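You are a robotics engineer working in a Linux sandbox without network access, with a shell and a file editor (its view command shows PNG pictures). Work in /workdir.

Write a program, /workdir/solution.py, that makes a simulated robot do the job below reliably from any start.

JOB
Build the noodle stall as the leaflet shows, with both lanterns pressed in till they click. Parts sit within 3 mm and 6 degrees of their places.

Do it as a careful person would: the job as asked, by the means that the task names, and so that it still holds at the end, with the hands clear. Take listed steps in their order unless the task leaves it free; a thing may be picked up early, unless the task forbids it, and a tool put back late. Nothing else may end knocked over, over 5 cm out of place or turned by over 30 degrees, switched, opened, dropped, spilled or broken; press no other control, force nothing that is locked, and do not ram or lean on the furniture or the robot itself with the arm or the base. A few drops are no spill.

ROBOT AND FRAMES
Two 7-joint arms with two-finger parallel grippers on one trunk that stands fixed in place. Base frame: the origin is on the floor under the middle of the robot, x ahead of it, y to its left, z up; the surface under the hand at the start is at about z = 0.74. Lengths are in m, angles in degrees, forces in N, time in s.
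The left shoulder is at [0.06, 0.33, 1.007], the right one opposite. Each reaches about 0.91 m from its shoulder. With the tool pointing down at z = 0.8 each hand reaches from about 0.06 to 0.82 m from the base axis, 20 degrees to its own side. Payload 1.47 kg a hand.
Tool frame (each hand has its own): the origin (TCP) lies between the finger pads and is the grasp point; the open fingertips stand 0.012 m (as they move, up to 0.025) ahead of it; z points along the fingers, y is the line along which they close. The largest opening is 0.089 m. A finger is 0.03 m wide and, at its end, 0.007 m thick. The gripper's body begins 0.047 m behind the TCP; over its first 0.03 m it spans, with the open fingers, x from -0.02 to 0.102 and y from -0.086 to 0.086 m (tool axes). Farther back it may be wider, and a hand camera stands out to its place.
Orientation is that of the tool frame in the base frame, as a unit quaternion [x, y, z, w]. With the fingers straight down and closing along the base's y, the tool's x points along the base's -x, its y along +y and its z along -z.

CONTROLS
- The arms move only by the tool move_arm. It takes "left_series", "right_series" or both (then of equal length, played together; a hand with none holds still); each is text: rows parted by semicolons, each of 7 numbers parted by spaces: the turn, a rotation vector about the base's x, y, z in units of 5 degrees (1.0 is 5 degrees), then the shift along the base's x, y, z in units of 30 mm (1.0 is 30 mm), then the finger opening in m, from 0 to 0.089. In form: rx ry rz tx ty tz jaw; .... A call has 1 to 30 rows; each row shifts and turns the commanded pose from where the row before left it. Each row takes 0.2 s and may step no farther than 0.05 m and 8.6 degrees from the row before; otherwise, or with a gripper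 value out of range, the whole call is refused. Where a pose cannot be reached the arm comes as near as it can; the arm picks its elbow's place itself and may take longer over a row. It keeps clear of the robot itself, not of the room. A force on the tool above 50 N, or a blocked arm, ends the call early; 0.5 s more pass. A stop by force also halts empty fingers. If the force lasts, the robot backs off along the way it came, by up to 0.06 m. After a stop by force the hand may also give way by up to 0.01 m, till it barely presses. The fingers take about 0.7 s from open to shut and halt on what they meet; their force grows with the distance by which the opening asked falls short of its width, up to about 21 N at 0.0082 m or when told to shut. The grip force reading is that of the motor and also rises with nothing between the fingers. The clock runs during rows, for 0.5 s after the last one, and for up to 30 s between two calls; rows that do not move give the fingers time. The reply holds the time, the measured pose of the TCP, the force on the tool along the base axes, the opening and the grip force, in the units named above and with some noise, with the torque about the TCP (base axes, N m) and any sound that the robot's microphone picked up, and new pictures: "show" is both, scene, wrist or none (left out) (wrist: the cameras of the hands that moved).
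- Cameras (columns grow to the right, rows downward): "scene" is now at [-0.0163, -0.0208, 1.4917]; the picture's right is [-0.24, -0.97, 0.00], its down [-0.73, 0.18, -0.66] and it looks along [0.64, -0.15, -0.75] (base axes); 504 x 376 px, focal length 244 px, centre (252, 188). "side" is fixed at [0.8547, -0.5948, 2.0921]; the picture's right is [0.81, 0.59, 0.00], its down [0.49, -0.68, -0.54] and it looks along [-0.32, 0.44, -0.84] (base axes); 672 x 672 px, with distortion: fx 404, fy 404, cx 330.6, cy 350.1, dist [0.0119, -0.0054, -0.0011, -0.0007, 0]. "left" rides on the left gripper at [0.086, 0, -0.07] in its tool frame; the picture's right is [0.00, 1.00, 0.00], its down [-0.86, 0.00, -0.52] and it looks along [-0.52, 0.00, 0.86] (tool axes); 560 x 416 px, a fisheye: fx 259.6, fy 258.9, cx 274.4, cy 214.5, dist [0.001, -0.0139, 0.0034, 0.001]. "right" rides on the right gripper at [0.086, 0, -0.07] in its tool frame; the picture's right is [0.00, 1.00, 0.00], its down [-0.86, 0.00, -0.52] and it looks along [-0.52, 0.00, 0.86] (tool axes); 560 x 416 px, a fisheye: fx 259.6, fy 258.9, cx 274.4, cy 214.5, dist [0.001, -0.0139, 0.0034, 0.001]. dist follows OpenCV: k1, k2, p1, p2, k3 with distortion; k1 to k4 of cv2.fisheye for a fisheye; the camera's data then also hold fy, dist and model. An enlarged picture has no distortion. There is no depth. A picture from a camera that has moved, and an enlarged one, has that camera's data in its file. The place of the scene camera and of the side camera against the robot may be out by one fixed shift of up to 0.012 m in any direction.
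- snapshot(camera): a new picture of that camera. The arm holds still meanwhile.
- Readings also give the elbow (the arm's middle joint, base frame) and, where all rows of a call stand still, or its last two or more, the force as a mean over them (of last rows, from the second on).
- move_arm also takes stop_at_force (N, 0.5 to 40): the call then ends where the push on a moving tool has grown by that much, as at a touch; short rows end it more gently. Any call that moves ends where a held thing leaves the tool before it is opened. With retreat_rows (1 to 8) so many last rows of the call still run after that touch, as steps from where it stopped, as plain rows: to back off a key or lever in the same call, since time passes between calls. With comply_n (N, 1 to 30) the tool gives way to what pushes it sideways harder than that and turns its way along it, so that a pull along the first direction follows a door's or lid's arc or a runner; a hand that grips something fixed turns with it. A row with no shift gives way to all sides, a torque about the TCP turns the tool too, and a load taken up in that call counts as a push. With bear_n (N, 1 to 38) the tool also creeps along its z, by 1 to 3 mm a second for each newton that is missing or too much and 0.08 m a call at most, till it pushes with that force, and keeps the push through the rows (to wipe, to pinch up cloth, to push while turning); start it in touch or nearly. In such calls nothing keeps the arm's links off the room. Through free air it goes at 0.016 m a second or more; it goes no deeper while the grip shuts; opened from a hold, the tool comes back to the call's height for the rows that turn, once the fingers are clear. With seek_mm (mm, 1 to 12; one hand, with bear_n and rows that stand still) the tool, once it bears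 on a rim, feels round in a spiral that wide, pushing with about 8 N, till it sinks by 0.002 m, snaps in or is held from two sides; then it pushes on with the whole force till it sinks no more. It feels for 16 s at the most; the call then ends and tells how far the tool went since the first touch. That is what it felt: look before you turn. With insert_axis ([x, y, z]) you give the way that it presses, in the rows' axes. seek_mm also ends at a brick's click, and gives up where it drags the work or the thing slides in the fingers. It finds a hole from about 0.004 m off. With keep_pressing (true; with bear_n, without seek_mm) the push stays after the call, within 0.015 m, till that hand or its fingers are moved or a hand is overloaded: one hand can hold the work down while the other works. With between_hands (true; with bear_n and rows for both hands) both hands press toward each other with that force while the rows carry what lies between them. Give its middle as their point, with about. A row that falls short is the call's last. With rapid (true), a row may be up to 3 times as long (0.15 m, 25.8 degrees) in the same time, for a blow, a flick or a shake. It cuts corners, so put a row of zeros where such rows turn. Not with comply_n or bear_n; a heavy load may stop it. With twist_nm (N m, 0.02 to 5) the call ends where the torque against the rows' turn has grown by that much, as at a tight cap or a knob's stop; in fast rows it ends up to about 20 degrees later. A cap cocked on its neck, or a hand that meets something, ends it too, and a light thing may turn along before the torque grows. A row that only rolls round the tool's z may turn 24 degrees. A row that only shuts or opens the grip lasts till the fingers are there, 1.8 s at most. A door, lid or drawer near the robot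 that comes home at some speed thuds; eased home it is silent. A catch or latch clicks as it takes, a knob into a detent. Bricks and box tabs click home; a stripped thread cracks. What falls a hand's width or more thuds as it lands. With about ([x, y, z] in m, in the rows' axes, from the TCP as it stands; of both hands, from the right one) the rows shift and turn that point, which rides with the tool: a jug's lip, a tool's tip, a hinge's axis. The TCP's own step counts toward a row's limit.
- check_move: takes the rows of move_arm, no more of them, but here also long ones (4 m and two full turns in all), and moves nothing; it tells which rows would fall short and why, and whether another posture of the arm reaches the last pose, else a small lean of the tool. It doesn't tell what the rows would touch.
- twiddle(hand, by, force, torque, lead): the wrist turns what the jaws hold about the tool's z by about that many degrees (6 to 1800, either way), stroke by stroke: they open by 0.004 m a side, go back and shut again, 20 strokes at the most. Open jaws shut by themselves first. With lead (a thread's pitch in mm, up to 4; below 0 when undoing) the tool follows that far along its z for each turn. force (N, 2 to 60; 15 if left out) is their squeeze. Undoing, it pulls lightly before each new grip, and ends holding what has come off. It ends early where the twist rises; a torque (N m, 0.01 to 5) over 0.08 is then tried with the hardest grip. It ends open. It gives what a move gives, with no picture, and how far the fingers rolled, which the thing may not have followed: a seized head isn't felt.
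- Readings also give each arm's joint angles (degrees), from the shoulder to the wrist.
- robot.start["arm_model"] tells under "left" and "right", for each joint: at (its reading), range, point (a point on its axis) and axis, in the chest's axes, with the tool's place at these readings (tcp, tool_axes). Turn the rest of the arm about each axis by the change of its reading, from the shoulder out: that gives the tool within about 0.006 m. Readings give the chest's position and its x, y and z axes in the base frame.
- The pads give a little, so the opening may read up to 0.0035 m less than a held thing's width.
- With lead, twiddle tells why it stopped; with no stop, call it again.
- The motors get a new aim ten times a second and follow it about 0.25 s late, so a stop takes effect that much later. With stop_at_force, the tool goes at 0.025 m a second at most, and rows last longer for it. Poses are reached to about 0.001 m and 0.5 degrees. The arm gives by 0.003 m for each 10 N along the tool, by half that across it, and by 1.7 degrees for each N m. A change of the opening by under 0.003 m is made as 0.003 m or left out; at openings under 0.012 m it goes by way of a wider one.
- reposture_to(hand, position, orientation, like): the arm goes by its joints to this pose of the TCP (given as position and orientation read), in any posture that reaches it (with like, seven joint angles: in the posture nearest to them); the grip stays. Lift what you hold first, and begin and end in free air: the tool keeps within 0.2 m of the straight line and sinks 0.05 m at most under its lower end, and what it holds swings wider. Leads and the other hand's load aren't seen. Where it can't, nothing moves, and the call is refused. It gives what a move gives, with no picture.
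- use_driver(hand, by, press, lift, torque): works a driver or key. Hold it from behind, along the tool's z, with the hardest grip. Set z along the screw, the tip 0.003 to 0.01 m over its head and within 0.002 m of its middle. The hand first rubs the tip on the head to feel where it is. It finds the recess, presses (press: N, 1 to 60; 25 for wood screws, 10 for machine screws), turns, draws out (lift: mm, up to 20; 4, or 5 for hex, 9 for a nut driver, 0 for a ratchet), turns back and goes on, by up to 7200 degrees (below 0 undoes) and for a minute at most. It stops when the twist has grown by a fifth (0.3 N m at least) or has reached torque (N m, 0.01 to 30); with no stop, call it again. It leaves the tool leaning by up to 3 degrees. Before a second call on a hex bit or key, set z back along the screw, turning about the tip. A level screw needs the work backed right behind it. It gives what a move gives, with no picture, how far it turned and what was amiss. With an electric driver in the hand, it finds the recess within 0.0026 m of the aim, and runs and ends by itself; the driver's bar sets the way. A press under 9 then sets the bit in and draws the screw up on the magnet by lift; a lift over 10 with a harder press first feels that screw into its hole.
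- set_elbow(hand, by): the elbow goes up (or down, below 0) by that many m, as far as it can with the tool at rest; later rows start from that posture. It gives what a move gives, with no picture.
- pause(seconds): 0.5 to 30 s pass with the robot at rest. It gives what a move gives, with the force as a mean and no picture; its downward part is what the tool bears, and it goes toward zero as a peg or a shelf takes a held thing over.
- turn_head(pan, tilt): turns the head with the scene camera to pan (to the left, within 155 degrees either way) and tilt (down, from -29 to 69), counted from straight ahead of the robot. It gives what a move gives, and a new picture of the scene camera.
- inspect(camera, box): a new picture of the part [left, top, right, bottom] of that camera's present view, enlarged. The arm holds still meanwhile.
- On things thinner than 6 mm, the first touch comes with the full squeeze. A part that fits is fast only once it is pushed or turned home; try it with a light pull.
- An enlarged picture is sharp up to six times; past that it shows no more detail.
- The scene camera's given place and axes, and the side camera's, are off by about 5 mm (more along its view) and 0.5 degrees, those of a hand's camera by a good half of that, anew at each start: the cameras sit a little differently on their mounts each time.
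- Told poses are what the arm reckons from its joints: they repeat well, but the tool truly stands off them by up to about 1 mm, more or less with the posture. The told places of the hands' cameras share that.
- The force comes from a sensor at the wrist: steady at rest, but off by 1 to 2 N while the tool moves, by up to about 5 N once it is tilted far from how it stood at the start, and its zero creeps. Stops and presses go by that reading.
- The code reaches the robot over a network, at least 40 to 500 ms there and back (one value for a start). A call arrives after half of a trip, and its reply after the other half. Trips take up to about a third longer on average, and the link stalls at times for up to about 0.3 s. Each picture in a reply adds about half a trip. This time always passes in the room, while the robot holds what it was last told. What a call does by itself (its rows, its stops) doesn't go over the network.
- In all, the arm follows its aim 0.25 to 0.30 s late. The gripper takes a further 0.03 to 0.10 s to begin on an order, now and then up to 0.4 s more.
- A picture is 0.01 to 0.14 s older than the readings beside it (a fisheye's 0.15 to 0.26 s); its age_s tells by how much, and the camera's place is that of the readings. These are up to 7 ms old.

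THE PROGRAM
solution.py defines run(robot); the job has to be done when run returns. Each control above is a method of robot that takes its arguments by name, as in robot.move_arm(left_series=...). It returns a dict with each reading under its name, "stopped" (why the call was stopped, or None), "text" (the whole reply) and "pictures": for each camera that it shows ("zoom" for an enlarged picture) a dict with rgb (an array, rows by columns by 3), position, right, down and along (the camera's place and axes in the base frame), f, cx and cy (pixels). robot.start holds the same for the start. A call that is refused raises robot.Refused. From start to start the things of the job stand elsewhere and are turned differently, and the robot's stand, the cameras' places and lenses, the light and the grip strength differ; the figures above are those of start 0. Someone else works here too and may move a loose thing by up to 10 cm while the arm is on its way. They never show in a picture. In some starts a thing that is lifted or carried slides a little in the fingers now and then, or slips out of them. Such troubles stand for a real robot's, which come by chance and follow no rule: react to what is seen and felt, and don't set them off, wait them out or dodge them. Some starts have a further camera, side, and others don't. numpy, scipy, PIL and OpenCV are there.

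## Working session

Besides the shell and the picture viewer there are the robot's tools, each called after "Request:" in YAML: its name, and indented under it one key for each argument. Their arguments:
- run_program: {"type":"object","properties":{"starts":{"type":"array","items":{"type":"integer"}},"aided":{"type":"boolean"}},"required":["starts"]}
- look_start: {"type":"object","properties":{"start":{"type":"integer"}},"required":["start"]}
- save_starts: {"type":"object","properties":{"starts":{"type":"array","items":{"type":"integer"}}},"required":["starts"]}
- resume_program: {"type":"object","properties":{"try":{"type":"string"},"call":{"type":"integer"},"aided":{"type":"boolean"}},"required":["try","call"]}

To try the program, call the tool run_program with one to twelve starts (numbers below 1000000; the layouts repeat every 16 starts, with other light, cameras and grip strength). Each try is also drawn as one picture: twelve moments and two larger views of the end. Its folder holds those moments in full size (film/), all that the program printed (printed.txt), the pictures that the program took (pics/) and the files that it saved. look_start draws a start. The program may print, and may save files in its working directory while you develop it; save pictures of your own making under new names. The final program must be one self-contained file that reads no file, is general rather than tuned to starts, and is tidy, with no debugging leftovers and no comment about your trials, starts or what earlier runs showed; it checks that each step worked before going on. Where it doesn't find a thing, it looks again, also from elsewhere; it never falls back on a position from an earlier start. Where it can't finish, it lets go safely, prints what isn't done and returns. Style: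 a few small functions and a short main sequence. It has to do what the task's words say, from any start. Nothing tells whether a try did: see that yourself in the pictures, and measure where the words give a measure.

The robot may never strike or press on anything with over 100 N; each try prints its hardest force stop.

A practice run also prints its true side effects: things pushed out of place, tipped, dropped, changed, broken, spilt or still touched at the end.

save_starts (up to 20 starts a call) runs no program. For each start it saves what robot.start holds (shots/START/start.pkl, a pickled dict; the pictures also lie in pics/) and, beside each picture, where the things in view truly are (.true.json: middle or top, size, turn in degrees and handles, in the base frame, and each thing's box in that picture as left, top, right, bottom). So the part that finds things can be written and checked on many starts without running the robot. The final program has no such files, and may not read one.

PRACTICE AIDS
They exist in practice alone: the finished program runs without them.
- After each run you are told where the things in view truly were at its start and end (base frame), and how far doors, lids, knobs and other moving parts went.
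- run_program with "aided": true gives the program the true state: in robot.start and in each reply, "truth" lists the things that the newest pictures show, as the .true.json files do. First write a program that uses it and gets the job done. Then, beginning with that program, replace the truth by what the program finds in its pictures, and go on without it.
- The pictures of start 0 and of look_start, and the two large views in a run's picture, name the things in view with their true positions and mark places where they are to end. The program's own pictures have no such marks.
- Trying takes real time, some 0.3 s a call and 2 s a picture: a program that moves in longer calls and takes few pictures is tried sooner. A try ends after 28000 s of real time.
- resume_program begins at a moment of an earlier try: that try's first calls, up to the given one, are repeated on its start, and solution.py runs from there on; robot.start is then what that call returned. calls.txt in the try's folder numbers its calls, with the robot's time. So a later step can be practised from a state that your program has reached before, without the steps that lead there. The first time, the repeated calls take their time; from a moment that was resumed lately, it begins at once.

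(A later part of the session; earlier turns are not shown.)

Request:
run_program:
  starts: [92,93,94,95,96,97,98,99,100,101,102,103]

```text
start 92: the program ran to its end; ended at 1568 s after 932 calls; force stops 0; side effects: none; picture: runs/050_start92/film.png
truly, at the start (base frame, m): stall post middle [0.63, -0.322, 0.817], turned -90.0 degrees; stall post middle [0.63, -0.382, 0.817], turned -90.0 degrees; stall post middle [0.63, -0.442, 0.817], turned -90.0 degrees; stall post middle [0.63, -0.502, 0.817], turned -90.0 degrees; peg stool middle [0.663, -0.343, 0.77], turned -86.0 degrees; peg stool middle [0.581, -0.342, 0.77], turned 70.0 degrees; peg stool middle [0.443, -0.547, 0.77], turned -152.0 degrees; menu wall middle [0.46, 0.143, 0.803], turned -90.0 degrees; window wall middle [0.412, 0.193, 0.788], turned -90.0 degrees; window wall middle [0.412, 0.093, 0.788], turned -90.0 degrees; counter block middle [0.417, -0.183, 0.775], turned 93.0 degrees; counter plank middle [0.365, -0.152, 0.762], turned -90.0 degrees; noodle pot middle [0.312, -0.287, 0.751], turned 87.0 degrees; gable beam middle [0.515, -0.382, 0.774], turned 0.0 degrees; gable beam middle [0.465, -0.382, 0.774], turned 0.0 degrees; shop curtain middle [0.412, -0.427, 0.77], turned -90.0 degrees
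truly, at the end (base frame, m): stall post middle [0.527, -0.077, 0.823], turned -59.0 degrees; stall post middle [0.623, -0.077, 0.823], turned -61.0 degrees; stall post middle [0.527, -0.237, 0.823], turned -75.0 degrees; stall post middle [0.623, -0.237, 0.823], turned -60.0 degrees; peg stool middle [0.488, -0.203, 0.776], turned -111.0 degrees; peg stool middle [0.488, -0.111, 0.776], turned 100.0 degrees; peg stool middle [0.488, -0.157, 0.776], turned -60.0 degrees; menu wall middle [0.623, -0.157, 0.809], turned -90.0 degrees; window wall middle [0.58, -0.237, 0.794], turned 180.0 degrees; window wall middle [0.58, -0.077, 0.794], turned 180.0 degrees; counter block middle [0.528, -0.157, 0.781], turned 90.0 degrees; counter plank middle [0.527, -0.157, 0.81], turned -90.0 degrees; noodle pot middle [0.528, -0.157, 0.822], turned 99.0 degrees; gable beam middle [0.575, -0.077, 0.904], turned 90.0 degrees; gable beam middle [0.576, -0.237, 0.904], turned 90.0 degrees; shop curtain middle [0.516, -0.158, 0.876], turned -90.0 degrees
The stall is built.

start 93: the program ran to its end; ended at 1175 s after 621 calls; force stops 0; side effects: none; picture: runs/050_start93/film.png
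truly, at the start (base frame, m): stall post middle [0.68, -0.322, 0.817], turned -90.0 degrees; stall post middle [0.68, -0.382, 0.817], turned -90.0 degrees; stall post middle [0.68, -0.442, 0.817], turned -90.0 degrees; stall post middle [0.68, -0.502, 0.817], turned -90.0 degrees; peg stool middle [0.62, -0.322, 0.77], turned -90.0 degrees; peg stool middle [0.845, -0.473, 0.761], turned -86.0 degrees; peg stool middle [0.489, -0.573, 0.77], turned -162.0 degrees; menu wall middle [0.51, 0.143, 0.803], turned -90.0 degrees; window wall middle [0.462, 0.193, 0.788], turned -90.0 degrees; window wall middle [0.462, 0.093, 0.788], turned -90.0 degrees; counter block middle [0.594, -0.282, 0.775], turned -179.0 degrees; counter plank middle [0.415, -0.152, 0.762], turned -90.0 degrees; noodle pot middle [0.429, -0.365, 0.764], turned -146.0 degrees; gable beam middle [0.565, -0.382, 0.774], turned 0.0 degrees; gable beam middle [0.417, -0.517, 0.774], turned 4.0 degrees; shop curtain middle [0.462, -0.427, 0.77], turned -90.0 degrees
truly, at the end (base frame, m): stall post middle [0.576, -0.077, 0.823], turned -59.0 degrees; stall post middle [0.673, -0.237, 0.823], turned -73.0 degrees; stall post middle [0.674, -0.077, 0.823], turned -60.0 degrees; stall post middle [0.579, -0.237, 0.823], turned -56.0 degrees; peg stool middle [0.538, -0.111, 0.776], turned -152.0 degrees; peg stool middle [0.537, -0.202, 0.776], turned 23.0 degrees; peg stool middle [0.538, -0.157, 0.776], turned -118.0 degrees; menu wall middle [0.673, -0.157, 0.809], turned -90.0 degrees; window wall middle [0.63, -0.077, 0.794], turned 179.0 degrees; window wall middle [0.629, -0.237, 0.794], turned 179.0 degrees; counter block middle [0.577, -0.156, 0.781], turned -90.0 degrees; counter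 plank middle [0.577, -0.157, 0.81], turned -89.0 degrees; noodle pot middle [0.429, -0.365, 0.764], turned -146.0 degrees; gable beam middle [0.565, -0.382, 0.774], turned 0.0 degrees; gable beam middle [0.417, -0.517, 0.774], turned 4.0 degrees; shop curtain middle [0.462, -0.427, 0.77], turned -90.0 degrees
Trying again: the counter plank slipped out of the fingers.
DEADEND the counter plank is not to be seen
Stopping: the counter plank is not to be seen.
Not put in: counter plank, pot, lantern, lantern, gable beam, gable beam, curtain, roof, sign.

start 94: the program ran to its end; ended at 1389 s after 894 calls; force stops 0; side effects: none; picture: runs/050_start94/film.png
truly, at the start (base frame, m): stall post middle [0.58, -0.272, 0.817], turned -90.0 degrees; stall post middle [0.58, -0.332, 0.817], turned -90.0 degrees; stall post middle [0.58, -0.392, 0.817], turned -90.0 degrees; stall post middle [0.58, -0.452, 0.817], turned -90.0 degrees; peg stool middle [0.696, -0.373, 0.761], turned 110.0 degrees; peg stool middle [0.516, -0.287, 0.77], turned 10.0 degrees; peg stool middle [0.418, -0.469, 0.77], turned 64.0 degrees; menu wall middle [0.41, 0.193, 0.803], turned -90.0 degrees; window wall middle [0.362, 0.243, 0.788], turned -90.0 degrees; window wall middle [0.362, 0.143, 0.788], turned -90.0 degrees; counter block middle [0.348, 0.062, 0.775], turned -171.0 degrees; counter plank middle [0.315, -0.102, 0.762], turned -90.0 degrees; noodle pot middle [0.294, -0.253, 0.764], turned -58.0 degrees; gable beam middle [0.309, -0.358, 0.774], turned 170.0 degrees; gable beam middle [0.417, -0.316, 0.774], turned 166.0 degrees; shop curtain middle [0.362, -0.377, 0.77], turned -90.0 degrees
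truly, at the end (base frame, m): stall post middle [0.477, -0.028, 0.823], turned -59.0 degrees; stall post middle [0.572, -0.189, 0.823], turned -73.0 degrees; stall post middle [0.476, -0.189, 0.823], turned -60.0 degrees; stall post middle [0.573, -0.029, 0.823], turned -45.0 degrees; peg stool middle [0.437, -0.154, 0.776], turned 175.0 degrees; peg stool middle [0.438, -0.062, 0.776], turned 6.0 degrees; peg stool middle [0.437, -0.108, 0.776], turned 115.0 degrees; menu wall middle [0.572, -0.109, 0.809], turned -90.0 degrees; window wall middle [0.528, -0.191, 0.794], turned 180.0 degrees; window wall middle [0.53, -0.029, 0.794], turned 180.0 degrees; counter block middle [0.476, -0.109, 0.781], turned 90.0 degrees; counter plank middle [0.476, -0.108, 0.81], turned -90.0 degrees; noodle pot middle [0.477, -0.108, 0.822], turned -35.0 degrees; gable beam middle [0.524, -0.189, 0.904], turned -90.0 degrees; gable beam middle [0.525, -0.029, 0.904], turned -90.0 degrees; shop curtain middle [0.465, -0.109, 0.876], turned -90.0 degrees
The stall is built.

start 95: the program ran to its end; ended at 1313 s after 879 calls; force stops 0; side effects: none; picture: runs/050_start95/film.png
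truly, at the start (base frame, m): stall post middle [0.68, -0.222, 0.817], turned -90.0 degrees; stall post middle [0.68, -0.282, 0.817], turned -90.0 degrees; stall post middle [0.68, -0.342, 0.817], turned -90.0 degrees; stall post middle [0.68, -0.402, 0.817], turned -90.0 degrees; peg stool middle [0.745, -0.337, 0.761], turned -36.0 degrees; peg stool middle [0.639, -0.276, 0.77], turned 153.0 degrees; peg stool middle [0.434, -0.338, 0.77], turned 0.0 degrees; menu wall middle [0.51, 0.243, 0.803], turned -90.0 degrees; window wall middle [0.462, 0.293, 0.788], turned -90.0 degrees; window wall middle [0.462, 0.193, 0.788], turned -90.0 degrees; counter block middle [0.474, -0.052, 0.775], turned -90.0 degrees; counter plank middle [0.415, -0.052, 0.762], turned -90.0 degrees; noodle pot middle [0.435, 0.107, 0.764], turned 122.0 degrees; gable beam middle [0.565, -0.282, 0.774], turned 0.0 degrees; gable beam middle [0.515, -0.282, 0.774], turned 0.0 degrees; shop curtain middle [0.462, -0.327, 0.77], turned -90.0 degrees
truly, at the end (base frame, m): stall post middle [0.577, 0.023, 0.823], turned -61.0 degrees; stall post middle [0.673, -0.137, 0.823], turned -77.0 degrees; stall post middle [0.577, -0.137, 0.823], turned -75.0 degrees; stall post middle [0.673, 0.023, 0.823], turned -60.0 degrees; peg stool middle [0.538, -0.011, 0.776], turned 66.0 degrees; peg stool middle [0.538, -0.102, 0.776], turned -173.0 degrees; peg stool middle [0.538, -0.056, 0.776], turned 28.0 degrees; menu wall middle [0.673, -0.057, 0.809], turned -90.0 degrees; window wall middle [0.63, 0.023, 0.794], turned 180.0 degrees; window wall middle [0.63, -0.136, 0.794], turned -180.0 degrees; counter block middle [0.577, -0.056, 0.781], turned -90.0 degrees; counter plank middle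 [0.578, -0.056, 0.81], turned -90.0 degrees; noodle pot middle [0.578, -0.057, 0.822], turned 101.0 degrees; gable beam middle [0.625, 0.024, 0.904], turned 90.0 degrees; gable beam middle [0.626, -0.136, 0.904], turned 90.0 degrees; shop curtain middle [0.566, -0.057, 0.876], turned -90.0 degrees
The stall is built.

start 96: the program ran to its end; ended at 2301 s after 1407 calls; force stops 0; side effects: none; picture: runs/050_start96/film.png
truly, at the start (base frame, m): stall post middle [0.73, -0.322, 0.817], turned -90.0 degrees; stall post middle [0.73, -0.382, 0.817], turned -90.0 degrees; stall post middle [0.73, -0.442, 0.817], turned -90.0 degrees; stall post middle [0.73, -0.502, 0.817], turned -90.0 degrees; peg stool middle [0.672, -0.404, 0.77], turned -91.0 degrees; peg stool middle [0.778, -0.344, 0.761], turned -42.0 degrees; peg stool middle [0.553, -0.587, 0.761], turned -111.0 degrees; menu wall middle [0.56, 0.143, 0.803], turned -90.0 degrees; window wall middle [0.512, 0.193, 0.788], turned -90.0 degrees; window wall middle [0.512, 0.093, 0.788], turned -90.0 degrees; counter block middle [0.541, -0.13, 0.775], turned 89.0 degrees; counter plank middle [0.465, -0.152, 0.762], turned -90.0 degrees; noodle pot middle [0.417, -0.136, 0.755], turned 30.0 degrees; gable beam middle [0.596, -0.364, 0.774], turned 151.0 degrees; gable beam middle [0.448, -0.363, 0.774], turned -26.0 degrees; shop curtain middle [0.512, -0.427, 0.77], turned -90.0 degrees
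truly, at the end (base frame, m): stall post middle [0.63, -0.238, 0.823], turned -101.0 degrees; stall post middle [0.722, -0.074, 0.823], turned -78.0 degrees; stall post middle [0.726, -0.235, 0.823], turned -48.0 degrees; stall post middle [0.626, -0.077, 0.823], turned -55.0 degrees; peg stool middle [0.588, -0.112, 0.776], turned -161.0 degrees; peg stool middle [0.59, -0.204, 0.776], turned -169.0 degrees; peg stool middle [0.589, -0.158, 0.776], turned -55.0 degrees; menu wall middle [0.726, -0.155, 0.809], turned -89.0 degrees; window wall middle [0.679, -0.076, 0.794], turned -179.0 degrees; window wall middle [0.682, -0.234, 0.794], turned -179.0 degrees; counter block middle [0.628, -0.157, 0.781], turned 91.0 degrees; counter plank middle [0.628, -0.158, 0.81], turned -89.0 degrees; noodle pot middle [0.628, -0.159, 0.822], turned -33.0 degrees; gable beam middle [0.674, -0.076, 0.904], turned -88.0 degrees; gable beam middle [0.678, -0.237, 0.904], turned -88.0 degrees; shop curtain middle [0.616, -0.16, 0.876], turned -88.0 degrees
Trying again: the right arm did not get through.
Trying again: the right arm did not get through.
Trying again: the right arm did not get through.
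Trying again: the right arm did not get through.
Trying again: the right arm did not get through.
ABORTED

start 97: the program ran to its end; ended at 1467 s after 934 calls; force stops 0; side effects: none; picture: runs/050_start97/film.png
truly, at the start (base frame, m): stall post middle [0.63, -0.222, 0.817], turned -90.0 degrees; stall post middle [0.63, -0.282, 0.817], turned -90.0 degrees; stall post middle [0.63, -0.342, 0.817], turned -90.0 degrees; stall post middle [0.63, -0.402, 0.817], turned -90.0 degrees; peg stool middle [0.826, -0.313, 0.761], turned -141.0 degrees; peg stool middle [0.672, -0.193, 0.761], turned -130.0 degrees; peg stool middle [0.457, -0.401, 0.77], turned -97.0 degrees; menu wall middle [0.46, 0.243, 0.803], turned -90.0 degrees; window wall middle [0.412, 0.293, 0.788], turned -90.0 degrees; window wall middle [0.412, 0.193, 0.788], turned -90.0 degrees; counter block middle [0.407, -0.11, 0.775], turned -89.0 degrees; counter plank middle [0.365, -0.052, 0.762], turned -90.0 degrees; noodle pot middle [0.337, -0.343, 0.764], turned -61.0 degrees; gable beam middle [0.503, -0.274, 0.774], turned -175.0 degrees; gable beam middle [0.465, -0.282, 0.774], turned 0.0 degrees; shop curtain middle [0.412, -0.327, 0.77], turned -90.0 degrees
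truly, at the end (base frame, m): stall post middle [0.527, 0.024, 0.823], turned -59.0 degrees; stall post middle [0.623, 0.023, 0.823], turned -59.0 degrees; stall post middle [0.527, -0.137, 0.823], turned -59.0 degrees; stall post middle [0.623, -0.137, 0.823], turned -58.0 degrees; peg stool middle [0.488, -0.103, 0.776], turned -2.0 degrees; peg stool middle [0.488, -0.011, 0.776], turned -75.0 degrees; peg stool middle [0.488, -0.057, 0.776], turned -50.0 degrees; menu wall middle [0.623, -0.056, 0.809], turned -90.0 degrees; window wall middle [0.58, 0.023, 0.794], turned -180.0 degrees; window wall middle [0.58, -0.136, 0.794], turned -180.0 degrees; counter block middle [0.528, -0.057, 0.781], turned -90.0 degrees; counter plank middle [0.527, -0.057, 0.81], turned -90.0 degrees; noodle pot middle [0.528, -0.056, 0.822], turned 11.0 degrees; gable beam middle [0.575, 0.024, 0.904], turned -90.0 degrees; gable beam middle [0.576, -0.137, 0.904], turned 90.0 degrees; shop curtain middle [0.516, -0.057, 0.876], turned -90.0 degrees
The stall is built.

start 98: the program ran to its end; ended at 1550 s after 958 calls; force stops 0; side effects: none; picture: runs/050_start98/film.png
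truly, at the start (base frame, m): stall post middle [0.68, -0.172, 0.817], turned -90.0 degrees; stall post middle [0.68, -0.232, 0.817], turned -90.0 degrees; stall post middle [0.68, -0.292, 0.817], turned -90.0 degrees; stall post middle [0.68, -0.352, 0.817], turned -90.0 degrees; peg stool middle [0.736, -0.25, 0.749], turned 74.0 degrees; peg stool middle [0.807, -0.282, 0.761], turned -1.0 degrees; peg stool middle [0.652, -0.402, 0.77], turned 108.0 degrees; menu wall middle [0.51, 0.293, 0.803], turned -90.0 degrees; window wall middle [0.462, 0.343, 0.788], turned -90.0 degrees; window wall middle [0.462, 0.243, 0.788], turned -90.0 degrees; counter block middle [0.52, 0.123, 0.775], turned -175.0 degrees; counter plank middle [0.415, -0.002, 0.762], turned -90.0 degrees; noodle pot middle [0.422, -0.208, 0.764], turned 81.0 degrees; gable beam middle [0.565, -0.232, 0.774], turned 0.0 degrees; gable beam middle [0.515, -0.194, 0.774], turned 16.0 degrees; shop curtain middle [0.462, -0.277, 0.77], turned -90.0 degrees
truly, at the end (base frame, m): stall post middle [0.673, 0.073, 0.823], turned -94.0 degrees; stall post middle [0.673, -0.086, 0.823], turned -77.0 degrees; stall post middle [0.578, -0.087, 0.823], turned 151.0 degrees; stall post middle [0.577, 0.073, 0.823], turned -48.0 degrees; peg stool middle [0.538, -0.053, 0.776], turned 70.0 degrees; peg stool middle [0.538, 0.039, 0.776], turned -26.0 degrees; peg stool middle [0.538, -0.007, 0.776], turned 98.0 degrees; menu wall middle [0.673, -0.007, 0.809], turned -90.0 degrees; window wall middle [0.63, 0.073, 0.794], turned -180.0 degrees; window wall middle [0.63, -0.086, 0.794], turned -180.0 degrees; counter block middle [0.578, -0.007, 0.781], turned 90.0 degrees; counter plank middle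 [0.578, -0.007, 0.81], turned -90.0 degrees; noodle pot middle [0.578, -0.007, 0.822], turned 111.0 degrees; gable beam middle [0.626, -0.087, 0.904], turned 90.0 degrees; gable beam middle [0.625, 0.074, 0.904], turned 90.0 degrees; shop curtain middle [0.566, -0.006, 0.876], turned -90.0 degrees
The stall is built.

start 99: the program ran to its end; ended at 1855 s after 795 calls; force stops 1, the hardest at 55 N; side effects: none; picture: runs/050_start99/film.png
truly, at the start (base frame, m): stall post middle [0.58, -0.222, 0.817], turned -90.0 degrees; stall post middle [0.58, -0.282, 0.817], turned -90.0 degrees; stall post middle [0.58, -0.342, 0.817], turned -90.0 degrees; stall post middle [0.58, -0.402, 0.817], turned -90.0 degrees; peg stool middle [0.521, -0.301, 0.77], turned -50.0 degrees; peg stool middle [0.633, -0.327, 0.761], turned 75.0 degrees; peg stool middle [0.413, -0.498, 0.749], turned 172.0 degrees; menu wall middle [0.41, 0.243, 0.803], turned -90.0 degrees; window wall middle [0.362, 0.293, 0.788], turned -90.0 degrees; window wall middle [0.362, 0.193, 0.788], turned -90.0 degrees; counter block middle [0.374, -0.052, 0.775], turned -90.0 degrees; counter plank middle [0.315, -0.052, 0.762], turned -90.0 degrees; noodle pot middle [0.299, -0.392, 0.764], turned -163.0 degrees; gable beam middle [0.465, -0.282, 0.774], turned 0.0 degrees; gable beam middle [0.32, -0.277, 0.774], turned -5.0 degrees; shop curtain middle [0.362, -0.327, 0.77], turned -90.0 degrees
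truly, at the end (base frame, m): stall post middle [0.544, -0.109, 0.823], turned -88.0 degrees; stall post middle [0.551, 0.051, 0.823], turned -64.0 degrees; stall post middle [0.556, -0.306, 0.817], turned -102.0 degrees; stall post middle [0.455, 0.055, 0.823], turned -48.0 degrees; peg stool middle [0.415, 0.022, 0.776], turned 108.0 degrees; peg stool middle [0.413, -0.024, 0.776], turned 116.0 degrees; peg stool middle [0.411, -0.07, 0.776], turned -96.0 degrees; menu wall middle [0.548, -0.03, 0.809], turned -92.0 degrees; window wall middle [0.508, 0.052, 0.794], turned 178.0 degrees; window wall middle [0.502, -0.108, 0.794], turned 178.0 degrees; counter block middle [0.452, -0.026, 0.781], turned -93.0 degrees; counter plank middle [0.293, -0.01, 0.762], turned -91.0 degrees; noodle pot middle [0.276, -0.353, 0.764], turned -164.0 degrees; gable beam middle [0.442, -0.245, 0.774], turned -1.0 degrees; gable beam middle [0.297, -0.239, 0.774], turned -6.0 degrees; shop curtain middle [0.338, -0.289, 0.77], turned -91.0 degrees
Trying again: the right arm did not get through.
Trying again: the right arm did not get through.
Trying again: the right arm did not get through.
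Trying again: there is no way to grip the post.
Trying again: the fingers met something on the way to the post.
Trying again: the fingers met something on the way to the post.
Trying again: the fingers missed the post.
ABORTED

start 100: the program ran to its end; ended at 1565 s after 914 calls; force stops 0; side effects: none; picture: runs/050_start100/film.png
truly, at the start (base frame, m): stall post middle [0.68, -0.322, 0.817], turned -90.0 degrees; stall post middle [0.68, -0.382, 0.817], turned -90.0 degrees; stall post middle [0.68, -0.442, 0.817], turned -90.0 degrees; stall post middle [0.68, -0.502, 0.817], turned -90.0 degrees; peg stool middle [0.726, -0.29, 0.761], turned 94.0 degrees; peg stool middle [0.762, -0.483, 0.761], turned 13.0 degrees; peg stool middle [0.603, -0.587, 0.761], turned 53.0 degrees; menu wall middle [0.51, 0.143, 0.803], turned -90.0 degrees; window wall middle [0.462, 0.193, 0.788], turned -90.0 degrees; window wall middle [0.462, 0.093, 0.788], turned -90.0 degrees; counter block middle [0.474, -0.152, 0.775], turned -90.0 degrees; counter plank middle [0.415, -0.152, 0.762], turned -90.0 degrees; noodle pot middle [0.392, -0.276, 0.764], turned -1.0 degrees; gable beam middle [0.565, -0.382, 0.774], turned 0.0 degrees; gable beam middle [0.515, -0.382, 0.774], turned 0.0 degrees; shop curtain middle [0.462, -0.427, 0.77], turned -90.0 degrees
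truly, at the end (base frame, m): stall post middle [0.577, -0.077, 0.823], turned -61.0 degrees; stall post middle [0.673, -0.237, 0.823], turned -78.0 degrees; stall post middle [0.673, -0.077, 0.823], turned -60.0 degrees; stall post middle [0.577, -0.237, 0.823], turned -59.0 degrees; peg stool middle [0.538, -0.111, 0.776], turned -108.0 degrees; peg stool middle [0.537, -0.203, 0.776], turned -70.0 degrees; peg stool middle [0.538, -0.157, 0.776], turned 105.0 degrees; menu wall middle [0.672, -0.157, 0.809], turned -90.0 degrees; window wall middle [0.629, -0.077, 0.794], turned -180.0 degrees; window wall middle [0.629, -0.237, 0.794], turned -180.0 degrees; counter block middle [0.577, -0.157, 0.781], turned -90.0 degrees; counter plank middle [0.577, -0.157, 0.81], turned -90.0 degrees; noodle pot middle [0.577, -0.156, 0.822], turned 43.0 degrees; gable beam middle [0.625, -0.077, 0.904], turned 90.0 degrees; gable beam middle [0.626, -0.237, 0.904], turned 90.0 degrees; shop curtain middle [0.566, -0.158, 0.876], turned -90.0 degrees
The stall is built.

start 101: the program ran to its end; ended at 1355 s after 891 calls; force stops 0; side effects: none; picture: runs/050_start101/film.png
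truly, at the start (base frame, m): stall post middle [0.53, -0.372, 0.817], turned -90.0 degrees; stall post middle [0.53, -0.432, 0.817], turned -90.0 degrees; stall post middle [0.53, -0.492, 0.817], turned -90.0 degrees; stall post middle [0.53, -0.552, 0.817], turned -90.0 degrees; peg stool middle [0.489, -0.373, 0.77], turned -19.0 degrees; peg stool middle [0.651, -0.517, 0.761], turned -69.0 degrees; peg stool middle [0.547, -0.62, 0.77], turned -47.0 degrees; menu wall middle [0.36, 0.093, 0.803], turned -90.0 degrees; window wall middle [0.312, 0.143, 0.788], turned -90.0 degrees; window wall middle [0.312, 0.043, 0.788], turned -90.0 degrees; counter block middle [0.324, -0.202, 0.775], turned -90.0 degrees; counter plank middle [0.265, -0.202, 0.762], turned -90.0 degrees; noodle pot middle [0.274, -0.421, 0.764], turned 101.0 degrees; gable beam middle [0.415, -0.432, 0.774], turned 0.0 degrees; gable beam middle [0.365, -0.432, 0.774], turned 0.0 degrees; shop curtain middle [0.312, -0.477, 0.77], turned -90.0 degrees
truly, at the end (base frame, m): stall post middle [0.427, -0.287, 0.823], turned -74.0 degrees; stall post middle [0.427, -0.127, 0.823], turned -45.0 degrees; stall post middle [0.523, -0.287, 0.823], turned -59.0 degrees; stall post middle [0.523, -0.127, 0.823], turned -43.0 degrees; peg stool middle [0.388, -0.161, 0.776], turned 8.0 degrees; peg stool middle [0.388, -0.207, 0.776], turned -132.0 degrees; peg stool middle [0.388, -0.253, 0.776], turned 104.0 degrees; menu wall middle [0.523, -0.206, 0.809], turned -90.0 degrees; window wall middle [0.48, -0.287, 0.794], turned -180.0 degrees; window wall middle [0.479, -0.127, 0.794], turned -180.0 degrees; counter block middle [0.427, -0.207, 0.781], turned -90.0 degrees; counter plank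 middle [0.427, -0.207, 0.81], turned -90.0 degrees; noodle pot middle [0.427, -0.208, 0.822], turned 3.0 degrees; gable beam middle [0.476, -0.127, 0.904], turned 90.0 degrees; gable beam middle [0.476, -0.287, 0.904], turned 90.0 degrees; shop curtain middle [0.416, -0.206, 0.876], turned -90.0 degrees
The stall is built.

start 102: the program ran to its end; ended at 2036 s after 1321 calls; force stops 0; side effects: none; picture: runs/050_start102/film.png
truly, at the start (base frame, m): stall post middle [0.63, -0.322, 0.817], turned -90.0 degrees; stall post middle [0.63, -0.382, 0.817], turned -90.0 degrees; stall post middle [0.63, -0.442, 0.817], turned -90.0 degrees; stall post middle [0.63, -0.502, 0.817], turned -90.0 degrees; peg stool middle [0.684, -0.387, 0.761], turned -140.0 degrees; peg stool middle [0.685, -0.467, 0.761], turned -40.0 degrees; peg stool middle [0.371, -0.424, 0.77], turned -103.0 degrees; menu wall middle [0.46, 0.143, 0.803], turned -90.0 degrees; window wall middle [0.412, 0.193, 0.788], turned -90.0 degrees; window wall middle [0.412, 0.093, 0.788], turned -90.0 degrees; counter block middle [0.566, 0.042, 0.775], turned -112.0 degrees; counter plank middle [0.365, -0.152, 0.762], turned -90.0 degrees; noodle pot middle [0.31, -0.324, 0.751], turned 85.0 degrees; gable beam middle [0.515, -0.382, 0.774], turned 0.0 degrees; gable beam middle [0.465, -0.382, 0.774], turned 0.0 degrees; shop curtain middle [0.412, -0.427, 0.77], turned -90.0 degrees
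truly, at the end (base frame, m): stall post middle [0.527, -0.076, 0.823], turned -56.0 degrees; stall post middle [0.623, -0.076, 0.823], turned -57.0 degrees; stall post middle [0.527, -0.237, 0.823], turned -56.0 degrees; stall post middle [0.623, -0.237, 0.823], turned -57.0 degrees; peg stool middle [0.488, -0.111, 0.776], turned -139.0 degrees; peg stool middle [0.488, -0.203, 0.776], turned -97.0 degrees; peg stool middle [0.488, -0.157, 0.776], turned -92.0 degrees; menu wall middle [0.623, -0.156, 0.809], turned -90.0 degrees; window wall middle [0.581, -0.237, 0.794], turned 180.0 degrees; window wall middle [0.581, -0.077, 0.794], turned -180.0 degrees; counter block middle [0.528, -0.156, 0.781], turned -90.0 degrees; counter plank middle [0.528, -0.157, 0.81], turned -90.0 degrees; noodle pot middle [0.529, -0.157, 0.822], turned 34.0 degrees; gable beam middle [0.575, -0.076, 0.904], turned 90.0 degrees; gable beam middle [0.576, -0.237, 0.904], turned 90.0 degrees; shop curtain middle [0.515, -0.158, 0.876], turned -90.0 degrees
Trying again: the sign does not go in.
The stall is built.

start 103: the program ran to its end; ended at 1743 s after 958 calls; force stops 0; side effects: none; picture: runs/050_start103/film.png
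truly, at the start (base frame, m): stall post middle [0.68, -0.272, 0.817], turned -90.0 degrees; stall post middle [0.68, -0.332, 0.817], turned -90.0 degrees; stall post middle [0.68, -0.392, 0.817], turned -90.0 degrees; stall post middle [0.68, -0.452, 0.817], turned -90.0 degrees; peg stool middle [0.735, -0.281, 0.753], turned 82.0 degrees; peg stool middle [0.768, -0.408, 0.761], turned 139.0 degrees; peg stool middle [0.666, -0.546, 0.761], turned 54.0 degrees; menu wall middle [0.51, 0.193, 0.803], turned -90.0 degrees; window wall middle [0.462, 0.243, 0.788], turned -90.0 degrees; window wall middle [0.462, 0.143, 0.788], turned -90.0 degrees; counter block middle [0.545, 0.052, 0.775], turned 174.0 degrees; counter plank middle [0.415, -0.102, 0.762], turned -90.0 degrees; noodle pot middle [0.606, -0.251, 0.764], turned 56.0 degrees; gable beam middle [0.565, -0.332, 0.774], turned 0.0 degrees; gable beam middle [0.515, -0.332, 0.774], turned 0.0 degrees; shop curtain middle [0.462, -0.377, 0.77], turned -90.0 degrees
truly, at the end (base frame, m): stall post middle [0.577, -0.187, 0.823], turned -56.0 degrees; stall post middle [0.673, -0.026, 0.823], turned -65.0 degrees; stall post middle [0.577, -0.026, 0.823], turned -61.0 degrees; stall post middle [0.673, -0.187, 0.823], turned -59.0 degrees; peg stool middle [0.538, -0.152, 0.776], turned -161.0 degrees; peg stool middle [0.538, -0.06, 0.776], turned 138.0 degrees; peg stool middle [0.538, -0.106, 0.776], turned 88.0 degrees; menu wall middle [0.673, -0.106, 0.809], turned -90.0 degrees; window wall middle [0.63, -0.027, 0.794], turned -180.0 degrees; window wall middle [0.63, -0.187, 0.794], turned 180.0 degrees; counter block middle [0.577, -0.107, 0.781], turned 90.0 degrees; counter plank middle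 [0.578, -0.106, 0.81], turned -90.0 degrees; noodle pot middle [0.578, -0.106, 0.822], turned 58.0 degrees; gable beam middle [0.626, -0.026, 0.904], turned 90.0 degrees; gable beam middle [0.626, -0.186, 0.904], turned 90.0 degrees; shop curtain middle [0.566, -0.107, 0.876], turned -90.0 degrees
The stall is built.
```

```bash
cd /workdir; echo 99; grep -n -B14 -A8 "TROUBLE" runs/050_start99/debug.txt | head -120 | cut -c1-260
```

```text
99
347-[1079|600]     shut right 12.0 [  68.7 -335.8   95.4] tilt 1.7 yaw -105.7 roll 96 f [-0.2 -0.3  0.8]
348-[1089|604]       joints right [ 24.  15.  17. 101.  -4.  65. 105.]
349-[1089|608]   fit#334 post [203, 204, 205, 206] 0.83 moved [ 1.3 -0.2 -0.6] [-1.6 -0.9  0.7]
350-[1089|608]   sight foot [ 2.22 -3.03 89.84] rot [-1.43 -0.89 -0.08] | seat 
351-[1095|610]     lower 63.5 F6: went 64.3 hit False f [0.4 0.  0.5] [-47.9  79.9  14.7] tilt 0.4 yaw 45.2
352-[1095|614]   sight foot [-0.22  0.38 26.79] rot [-0.07  0.25 -0.08] | seat 
353-[1099|616]     lower 10.1 F6: went 9.6 hit False f [-0.1  0.5  0.4] [-47.2  80.3   5.1] tilt 0.4 yaw 45.4
354-[1106|619]     lower 20.0 F6: went 16.4 hit False f [-1.  -0.2  5.4] [-48.2  80.2 -12.4] tilt 0.3 yaw 44.9
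355-[1106|623]   sight foot [-0.38  1.02 -0.11] rot [0.33 0.43 0.05] | seat 
356-[1114|631]   fit#349 post [215, 216, 217, 218] 0.87 moved [-0.5 -0.4  0. ] [-0.2 -0.5  0.2]
357-[1114|631]   DONE post foot [ 0.07  0.14 -0.07] rot [ 0.1  -0.05 -0.03]
358-[1114|631] STEP post [-48. -80. -12.] tilt 0.0 yaw -0.0
359-[1114|631]   plan post [ 157.1 -166.9   -4.9] tilt 87.7 yaw 123.2 cost 9.7 final True 1s
360-[1123|633]     follow failed right want [  82.9 -255.8   70.9] tilt 42.3 yaw 50.2 at [  96.5 -245.8   82.6] tilt 41.3 yaw 52.0 [-16.4, 17.1, 11.6, 124.6, 69.7, 31.2, -115.3] [-2.4 10.6 18. ]
361:[1123|633]   TROUBLE the right arm did not get through
362-[1127|635]   plan post [ 157.1 -166.9   -4.9] tilt 87.7 yaw 123.2 cost 13.7 final True 32s
363-[1152|638]     follow failed right want [  83.5 -255.4   57.2] tilt 32.3 yaw -129.8 at [  86.8 -260.4   67.5] tilt 32.7 yaw -129.9 [-1.2, 17.5, -4.3, 124.1, 59.6, 32.4, 76.2] [  2.7 -15.6  16.7]
364:[1152|638]   TROUBLE the right arm did not get through
365-[1156|640]       off by [-0.56  3.06 -0.1 ] [-0.1, 13.4, -5.4, 124.7, 54.3, 34.0, 82.0]
366-[1156|640]   plan post [ 157.1 -166.9   -4.9] tilt 87.7 yaw 123.2 cost 15.6 final True 26s
367-[1184|643]     ! the force on the tool passed its limit at 55 N (the readings are from after the stop); the commanded pose is n | stops so far: 1, the hardest at 55 N
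368-[1184|643]     follow failed right want [  82.9 -255.8   70.9] tilt 42.3 yaw 50.2 at [  91.2 -257.6   97.3] tilt 40.8 yaw 49.1 [-15.4, 15.0, 7.7, 124.3, 64.6, 36.5, -109.4] [0.9 1.1 2.7]
369:[1184|643]   TROUBLE the right arm did not get through
370-[1185|644]     !  | stops so far: 1, the hardest at 55 N
371-[1187|645]     !  | stops so far: 1, the hardest at 55 N
372-[1187|645]   plan post [ 157.1 -166.9   -4.9] tilt 87.7 yaw 123.2 cost 19.7 final True 19s
373-[1212|647]     !  | stops so far: 1, the hardest at 55 N
374-[1213|648]     !  | stops so far: 1, the hardest at 55 N
375-[1213|648]       off by [ 1.19 -5.12  5.7 ] [-0.2, 17.7, -5.0, 124.7, 60.7, 31.6, 75.2]
376-[1213|649]   fit#350 post [219] 0.04 moved [0.7 0.4 0.4] [-0.1  0.1  0.2]
377-[1213|649]   fit#351 post [219] 0.04 moved [-0.   0.2  0.1] [-0.   0.  -0.1]
--
420-[1336|682]   fit#364 post [226] 0.64 moved [-2.6  1.   0.7] [0.8 0.1 0.5]
421-[1336|682]   fit#366 post [226] 0.69 moved [-3.4 -1.9  4.7] [-7.3 -0.1  0.3]
422-[1336|682]   fit#367 post [226] 0.70 moved [ 0.  -1.1  0.3] [-0.1  0.   0. ]
423-[1338|683]     !  | stops so far: 1, the hardest at 55 N
424-[1338|683]     shut right 0.0 [-251.3   71.1   56.4] tilt 0.0 yaw 89.6 roll -29 f [0.2 0.1 0.5]
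425-[1340|684]     !  | stops so far: 1, the hardest at 55 N
426-[1341|685]     ! the force on the tool changed by as much as was asked; the commanded pose now lies on the row's line, as far a | stops so far: 1, the hardest at 55 N
427-[1341|685]     lower 15.0 F3: went -0.0 hit True f [-0.3  0.3  0.1] 
428-[1342|686]     !  | stops so far: 1, the hardest at 55 N
429-[1345|687]     !  | stops so far: 1, the hardest at 55 N
430-[1347|688]     !  | stops so far: 1, the hardest at 55 N
431-[1351|690]     !  | stops so far: 1, the hardest at 55 N
432-[1351|690]       off by [2.68 0.47 0.03] [36.8, -25.2, 1.9, 144.5, 14.6, 59.9, -27.3]
433-[1351|691]   find#29 post 227 [-176.6 -169.1  -17.3] tilt 87.3 yaw -159.7
434:[1351|691]   TROUBLE there is no way to grip the post
435-[1366|692]     !  | stops so far: 1, the hardest at 55 N
436-[1370|694]     !  | stops so far: 1, the hardest at 55 N
437-[1370|694]       off by [ 7.05  2.31 -0.69] [12.5, -33.8, -10.4, 149.1, -6.5, 64.3, -21.6]
438-[1370|695]   find#30 post 228 [-190.9 -201.3  -11.3] tilt 88.5 yaw -166.9
439-[1370|695]   plan gable beam [-204.6 -219.5  -16.6] tilt 0.3 yaw -5.4 cost 4.5 final False 47s
440-[1406|697]     !  | stops so far: 1, the hardest at 55 N
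441-[1406|697]       off by [ 3.47 -0.64  0.59] [-27.6, -35.1, -10.1, 137.2, 14.1, 81.1, 78.7]
442-[1414|699]     !  | stops so far: 1, the hardest at 55 N
--
491-[1562|732]     !  | stops so far: 1, the hardest at 55 N
492-[1562|733]   find#34 post 236 [-127.3   70.7   -7.9] tilt 88.2 yaw 166.7
493-[1562|733]   plan post [-127.3   70.7   -7.9] tilt 88.2 yaw 166.7 cost 28.1 final False 30s
494-[1589|735]     !  | stops so far: 1, the hardest at 55 N
495-[1589|735]       off by [0.82 4.12 0.17] [29.2, 15.7, 23.6, 126.6, -33.6, 35.8, -13.2]
496-[1589|736]   fit#390 post [237] 0.44 moved [-3.8 -0.4  0. ] [ 0.8  0.  -0.5]
497-[1589|736]   fit#391 post [237] 0.45 moved [-0.  -0.1  0.1] [0.3 0.  0.1]
498-[1589|736]   fit#392 post [237] 0.43 moved [-3.7 -0.5 -0.2] [ 0.4  0.  -0.5]
499-[1589|736]   fit#393 post [237] 0.43 moved [-0.   0.   0.2] [0.5 0.  0.1]
500-[1589|736]   fit#394 post [237] 0.48 moved [-2.4  0.2 -1.5] [ 2.7  0.2 -0.1]
501-[1589|736]   fit#395 post [237] 0.47 moved [-0.  -0.2  0.1] [0.1 0.  0. ]
502-[1592|737]     !  | stops so far: 1, the hardest at 55 N
503-[1593|738]     ! the force on the tool changed by as much as was asked; the commanded pose now lies on the row's line, as far a | stops so far: 1, the hardest at 55 N
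504-[1593|738]     lower 29.1 F6: went 2.7 hit True f [ 0.1 -0.8 -0.3] 
505:[1593|738]   TROUBLE the fingers met something on the way to the post
506-[1595|739]     !  | stops so far: 1, the hardest at 55 N
507-[1595|739]   plan post [-130.3   70.2   -5.7] tilt 87.1 yaw 158.4 cost 24.5 final False 19s
508-[1622|741]     !  | stops so far: 1, the hardest at 55 N
509-[1624|742]     !  | stops so far: 1, the hardest at 55 N
510-[1624|743]   fit#396 post [238] 0.38 moved [-2.4 -0.3  0.1] [-0.1 -0.  -0.5]
511-[1624|743]   fit#397 post [238] 0.38 moved [-0.  -0.2  0.1] [-0.1 -0.  -0. ]
512-[1624|743]   fit#398 post [238] 0.38 moved [-2.4 -0.4  0.2] [-0.9 -0.1 -0.5]
513-[1624|743]   fit#399 post [238] 0.38 moved [0.  0.1 0.1] [-0.2 -0.  -0. ]
--
528-[1664|755]   fit#403 post [240] 0.27 moved [ 0.  -0.4 -0. ] [0.3 0.  0.1]
529-[1664|755]   fit#404 post [240] 0.67 moved [-6.4  2.   4.7] [ 2.2 -0.4  0.2]
530-[1664|755]   fit#405 post [240] 0.70 moved [ 0.  -0.7  0.9] [-0.  -0.1 -0. ]
531-[1664|755]   fit#406 post [240] 0.67 moved [-6.9  4.6 10.8] [ 4.5 -1.3  0.2]
532-[1664|755]   fit#407 post [240] 0.72 moved [ 0.  -0.   0.7] [-1.1 -0.1 -0. ]
533-[1664|755]   plan post [-252.9  -34.2  -14.7] tilt 87.2 yaw -20.8 cost 18.4 final True 25s
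534-[1693|757]     !  | stops so far: 1, the hardest at 55 N
535-[1693|758]   fit#408 post [241] 0.63 moved [-0.1  0.1  0.9] [-0.4  0.   0.2]
536-[1693|758]   fit#410 post [241] 0.61 moved [-0.1  1.   0.5] [-0.9 -0.1  0.1]
537-[1693|758]   fit#412 post [241] 0.67 moved [ 0.2 -0.5  2.3] [-2.  -0.6  0. ]
538-[1695|759]     !  | stops so far: 1, the hardest at 55 N
539-[1697|760]     !  | stops so far: 1, the hardest at 55 N
540-[1698|761]     ! the force on the tool changed by as much as was asked; the commanded pose now lies on the row's line, as far a | stops so far: 1, the hardest at 55 N
541-[1698|761]     lower 15.6 F5: went 0.0 hit True f [-0.7 -1.5  2. ] 
542:[1698|761]   TROUBLE the fingers met something on the way to the post
543-[1701|762]     !  | stops so far: 1, the hardest at 55 N
544-[1701|762]   plan post [-252.6  -34.1  -12.6] tilt 87.8 yaw -16.4 cost 21.7 final True 28s
545-[1736|764]     !  | stops so far: 1, the hardest at 55 N
546-[1737|765]     !  | stops so far: 1, the hardest at 55 N
547-[1737|766]   fit#414 post [242] 0.43 moved [ 0.8 -0.6  0.4] [-0.5 -0.  -0.1]
548-[1737|766]   fit#415 post [242] 0.44 moved [-0.  -0.2  0.2] [-0.2 -0.  -0. ]
549-[1737|766]   fit#416 post [242] 0.44 moved [0.7 1.4 0.9] [-1.2  0.  -0.1]
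550-[1737|766]   fit#417 post [242] 0.42 moved [-0.  -0.1  0.4] [-0.4  0.  -0. ]
--
556-[1742|769]   plan post [-273.7  -99.4  -18. ] tilt 88.8 yaw -8.2 cost 22.7 final True 29s
557-[1769|771]     !  | stops so far: 1, the hardest at 55 N
558-[1769|771]       off by [ 3.95  0.16 -0.89] [65.4, 29.9, 4.1, 109.8, -18.4, 89.9, 168.1]
559-[1769|772]   fit#420 post [244] 0.50 moved [-1.1  0.1 -0.2] [ 0.3 -0.  -0.2]
560-[1769|772]   fit#421 post [244] 0.50 moved [ 0.  -0.1 -0. ] [ 0. -0.  0.]
561-[1769|772]   fit#422 post [244] 0.52 moved [-1.1  0.1  0.1] [ 0.5 -0.  -0.2]
562-[1769|772]   fit#423 post [244] 0.51 moved [ 0.  -0.1 -0. ] [ 0.1 -0.   0. ]
563-[1769|772]   fit#424 post [244] 0.52 moved [-1.5  0.  -0.8] [-1.  -0.1 -0.2]
564-[1769|772]   fit#425 post [244] 0.51 moved [-0.   0.1  0. ] [0.1 0.  0. ]
565-[1771|773]     !  | stops so far: 1, the hardest at 55 N
566-[1773|774]     !  | stops so far: 1, the hardest at 55 N
567-[1776|775]     !  | stops so far: 1, the hardest at 55 N
568-[1777|776]     !  | stops so far: 1, the hardest at 55 N
569-[1777|776]     shut right 0.0 [-278.4   20.3    1.6] tilt 50.7 yaw -88.4 roll 170 f [-1.2 -1.5  1. ]
570:[1777|776]   TROUBLE the fingers missed the post
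571-[1779|777]     !  | stops so far: 1, the hardest at 55 N
```

```bash
cd /workdir; echo 96; grep -n -B8 -A3 "TROUBLE" runs/050_start96/debug.txt | head -110 | cut -c1-260; grep -n "STEP" runs/050_start96/debug.txt | cut -c1-50 | tr '\n' ' '
```

```text
96
595-[1900|1126]   REFUSED check_move 59.26649 is not a number from -50 to 50
596-[1900|1127]   REFUSED check_move 59.26649 is not a number from -50 to 50
597-[1900|1128]   REFUSED check_move 59.26649 is not a number from -50 to 50
598-[1900|1129]   REFUSED check_move 59.26649 is not a number from -50 to 50
599-[1900|1130]   REFUSED check_move 59.26649 is not a number from -50 to 50
600-[1900|1131]   REFUSED check_move 59.26649 is not a number from -50 to 50
601-[1910|1132]     !  | right hand out of reach, approached as far as the arm can: row 8 (row 8: the arm is stretched; short by 0.007 m and 0.0 degrees)
602-[1910|1132]     follow failed right want [  20.7 -475.1  379.6] tilt 25.4 yaw -73.7 at [  19.8 -474.3  316.9] tilt 25.4 yaw -73.7 [-30.7, 51.8, -6.0, 26.5, 26.9, 89.7, 42.6] [-1.3  0.2 -0.1]
603:[1910|1132]   TROUBLE the right arm did not get through
604-[1911|1133]     !  | right hand out of reach, approached as far as the arm can: row 2 (row 2: the arm is stretched; short by 0.007 m and 0.0 degrees)
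605-[1911|1133]     follow failed right want [  18.3 -475.7 1945.6] tilt 25.4 yaw -73.7 at [  18.  -473.4  321.9] tilt 25.4 yaw -73.8 [-31.3, 54.4, -5.6, 20.9, 26.9, 92.4, 43.8] [-1.1 -0.2 -0.5]
606-[1912|1134]     !  | right hand out of reach, approached as far as the arm can: row 1
--
643-[1917|1166]   REFUSED check_move 54.01112 is not a number from -50 to 50
644-[1917|1167]   REFUSED check_move 54.01112 is not a number from -50 to 50
645-[1917|1168]   REFUSED check_move 54.01112 is not a number from -50 to 50
646-[1920|1169]     !  | right hand out of reach, approached as far as the arm can: row 1
647-[1920|1169]       elbow moved tool [0. 0. 0.] [-31.1, 52.9, -5.4, 23.7, 26.6, 91.3, 43.3] [-31.1, 52.9, -5.4, 23.7, 26.6, 91.3, 43.3]
648-[1921|1170]     !  | right hand out of reach, approached as far as the arm can: row 1 (row 1: the arm is stretched; short by 0.017 m and 0.0 degrees)
649-[1922|1171]     !  | right hand out of reach, approached as far as the arm can: row 1 (row 1: the arm is stretched; short by 0.008 m and 0.0 degrees)
650-[1922|1171]     follow failed right want [  18.  -473.4  379.6] tilt 25.4 yaw -73.9 at [  16.1 -471.8  325.6] tilt 25.3 yaw -73.8 [-32.1, 51.3, -0.8, 26.0, 22.6, 90.3, 43.8] [-1.3 -0.1 -0.1]
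651:[1922|1171]   TROUBLE the right arm did not get through
652-[1923|1172]     !  | right hand out of reach, approached as far as the arm can: row 2 (row 2: the arm is stretched; short by 0.006 m and 0.0 degrees)
653-[1924|1173]     !  | right hand out of reach, approached as far as the arm can: row 1 (row 1: the arm is stretched; short by 0.006 m and 0.0 degrees)
654-[1924|1173]     follow failed right want [  16.  -471.8  355.6] tilt 25.3 yaw -73.8 at [  14.2 -470.7  331.6] tilt 25.4 yaw -73.8 [-32.3, 51.8, -0.5, 24.0, 22.3, 91.6, 44.4] [-1.1 -0.1 -0.4]
--
707-[2035|1239]   REFUSED check_move 59.09467 is not a number from -50 to 50
708-[2035|1240]   REFUSED check_move 59.09467 is not a number from -50 to 50
709-[2035|1241]   REFUSED check_move 59.09467 is not a number from -50 to 50
710-[2035|1242]   REFUSED check_move 59.09467 is not a number from -50 to 50
711-[2035|1243]   REFUSED check_move 59.09467 is not a number from -50 to 50
712-[2035|1244]   REFUSED check_move 59.09467 is not a number from -50 to 50
713-[2044|1245]     !  | right hand out of reach, approached as far as the arm can: row 8 (row 8: the arm is stretched; short by 0.005 m and 0.0 degrees)
714-[2044|1245]     follow failed right want [  20.7 -474.5  379.6] tilt 25.3 yaw -73.6 at [  19.3 -475.2  317.6] tilt 25.3 yaw -73.6 [-31.0, 55.0, -7.3, 20.6, 28.3, 92.3, 43.1] [-1.  -0.4 -0.2]
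715:[2044|1245]   TROUBLE the right arm did not get through
716-[2045|1246]     !  | right hand out of reach, approached as far as the arm can: row 2 (row 2: the arm is stretched; short by 0.008 m and 0.0 degrees)
717-[2045|1246]     follow failed right want [  17.8 -476.6 1949.7] tilt 25.3 yaw -73.6 at [  17.3 -474.1  321.5] tilt 25.3 yaw -73.6 [-31.2, 52.5, -4.9, 24.5, 26.1, 91.0, 42.9] [-1.   0.  -0.2]
718-[2047|1247]     !  | right hand out of reach, approached as far as the arm can: row 1
--
755-[2051|1279]   REFUSED check_move 54.1185 is not a number from -50 to 50
756-[2051|1280]   REFUSED check_move 54.1185 is not a number from -50 to 50
757-[2051|1281]   REFUSED check_move 54.1185 is not a number from -50 to 50
758-[2055|1282]     !  | right hand out of reach, approached as far as the arm can: row 1
759-[2055|1282]       elbow moved tool [0. 0. 0.] [-31.3, 52.1, -4.6, 25.1, 25.8, 90.7, 42.8] [-31.3, 52.1, -4.6, 25.1, 25.8, 90.7, 42.8]
760-[2056|1283]     !  | right hand out of reach, approached as far as the arm can: row 1 (row 1: the arm is stretched; short by 0.016 m and 0.0 degrees)
761-[2056|1284]     !  | right hand out of reach, approached as far as the arm can: row 1 (row 1: the arm is stretched; short by 0.007 m and 0.0 degrees)
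762-[2056|1284]     follow failed right want [  17.  -474.4  379.6] tilt 25.3 yaw -73.6 at [  15.  -473.1  326.5] tilt 25.2 yaw -73.8 [-32.8, 51.2, 1.7, 26.0, 20.4, 90.3, 44.2] [-0.2  0.1 -0.8]
763:[2056|1284]   TROUBLE the right arm did not get through
764-[2058|1285]     !  | right hand out of reach, approached as far as the arm can: row 2 (row 2: the arm is stretched; short by 0.006 m and 0.0 degrees)
765-[2059|1286]     !  | right hand out of reach, approached as far as the arm can: row 1 (row 1: the arm is stretched; short by 0.005 m and 0.0 degrees)
766-[2059|1286]     follow failed right want [  15.  -473.1  356.5] tilt 25.2 yaw -73.8 at [  12.1 -472.6  333.3] tilt 25.2 yaw -74.0 [-34.1, 53.8, 7.8, 20.3, 15.1, 92.8, 46.2] [-1.  -0.3 -0.4]
--
821-[2156|1353]   REFUSED check_move 59.29664 is not a number from -50 to 50
822-[2156|1354]   REFUSED check_move 59.29664 is not a number from -50 to 50
823-[2156|1355]   REFUSED check_move 59.29664 is not a number from -50 to 50
824-[2156|1356]   REFUSED check_move 59.29664 is not a number from -50 to 50
825-[2156|1357]   REFUSED check_move 59.29664 is not a number from -50 to 50
826-[2165|1358]     !  | right hand out of reach, approached as far as the arm can: row 9 (row 9: the arm is stretched; short by 0.019 m and 0.0 degrees)
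827-[2166|1359]     !  | right hand out of reach, approached as far as the arm can: row 1 (row 1: the arm is stretched; short by 0.008 m and 0.0 degrees)
828-[2166|1359]     follow failed right want [  19.5 -475.   379.6] tilt 25.5 yaw -73.5 at [  17.1 -473.6  325.2] tilt 25.6 yaw -73.7 [-31.4, 52.8, -4.7, 23.4, 26.3, 91.4, 43.4] [-0.9  0.  -0.5]
829:[2166|1359]   TROUBLE the right arm did not get through
830-[2167|1360]     !  | right hand out of reach, approached as far as the arm can: row 1 (row 1: the arm is stretched; short by 0.004 m and 0.0 degrees)
831-[2167|1360]     follow failed right want [  15.6 -475.1 1942.4] tilt 25.6 yaw -73.7 at [  16.4 -472.5  326.7] tilt 25.6 yaw -73.7 [-31.3, 52.3, -4.9, 24.0, 26.4, 91.4, 43.4] [-0.8 -0.2 -0.3]
832-[2168|1361]     !  | right hand out of reach, approached as far as the arm can: row 1
24:[154|79] STEP counter block [-48.   0. -12.] ti 34:[224|115] STEP stool [-87.   0. -12.] tilt 0.0  48:[277|156] STEP stool [-87.  46. -12.] tilt 0.0  75:[338|195] STEP stool [-87. -46. -12.] tilt 0.0  92:[446|248] STEP menu wall [ 48.   0. -12.] tilt  148:[602|334] STEP window wall [  5. -80. -12.] ti 171:[661|379] STEP window wall [  5.  80. -12.] ti 199:[749|433] STEP post [ 48.  80. -12.] tilt 0.0  216:[804|470] STEP post [ 48. -80. -12.] tilt 0.0  246:[872|515] STEP post [-48.  80. -12.] tilt 0.0  273:[929|557] STEP post [-48. -80. -12.] tilt 0.0  288:[985|596] STEP counter plank [-48.   0.  40.]  308:[1058|645] STEP pot [-48.   0.  40.] tilt 0.0  333:[1108|681] STEP lantern [-87.  86. -12.] tilt  361:[1225|743] STEP lantern [-87. -86. -12.] tilt  392:[1378|810] STEP gable beam [  0.  80. 112.] ti 422:[1454|853] STEP gable beam [  0. -80. 112.] ti 453:[1522|896] STEP curtain [-60.  -0.  88.] tilt  473:[1589|941] STEP roof [  0.   0.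 133.] tilt 0.0 543:[1793|1062] STEP sign [  0.    0.  174.3] tilt 
```

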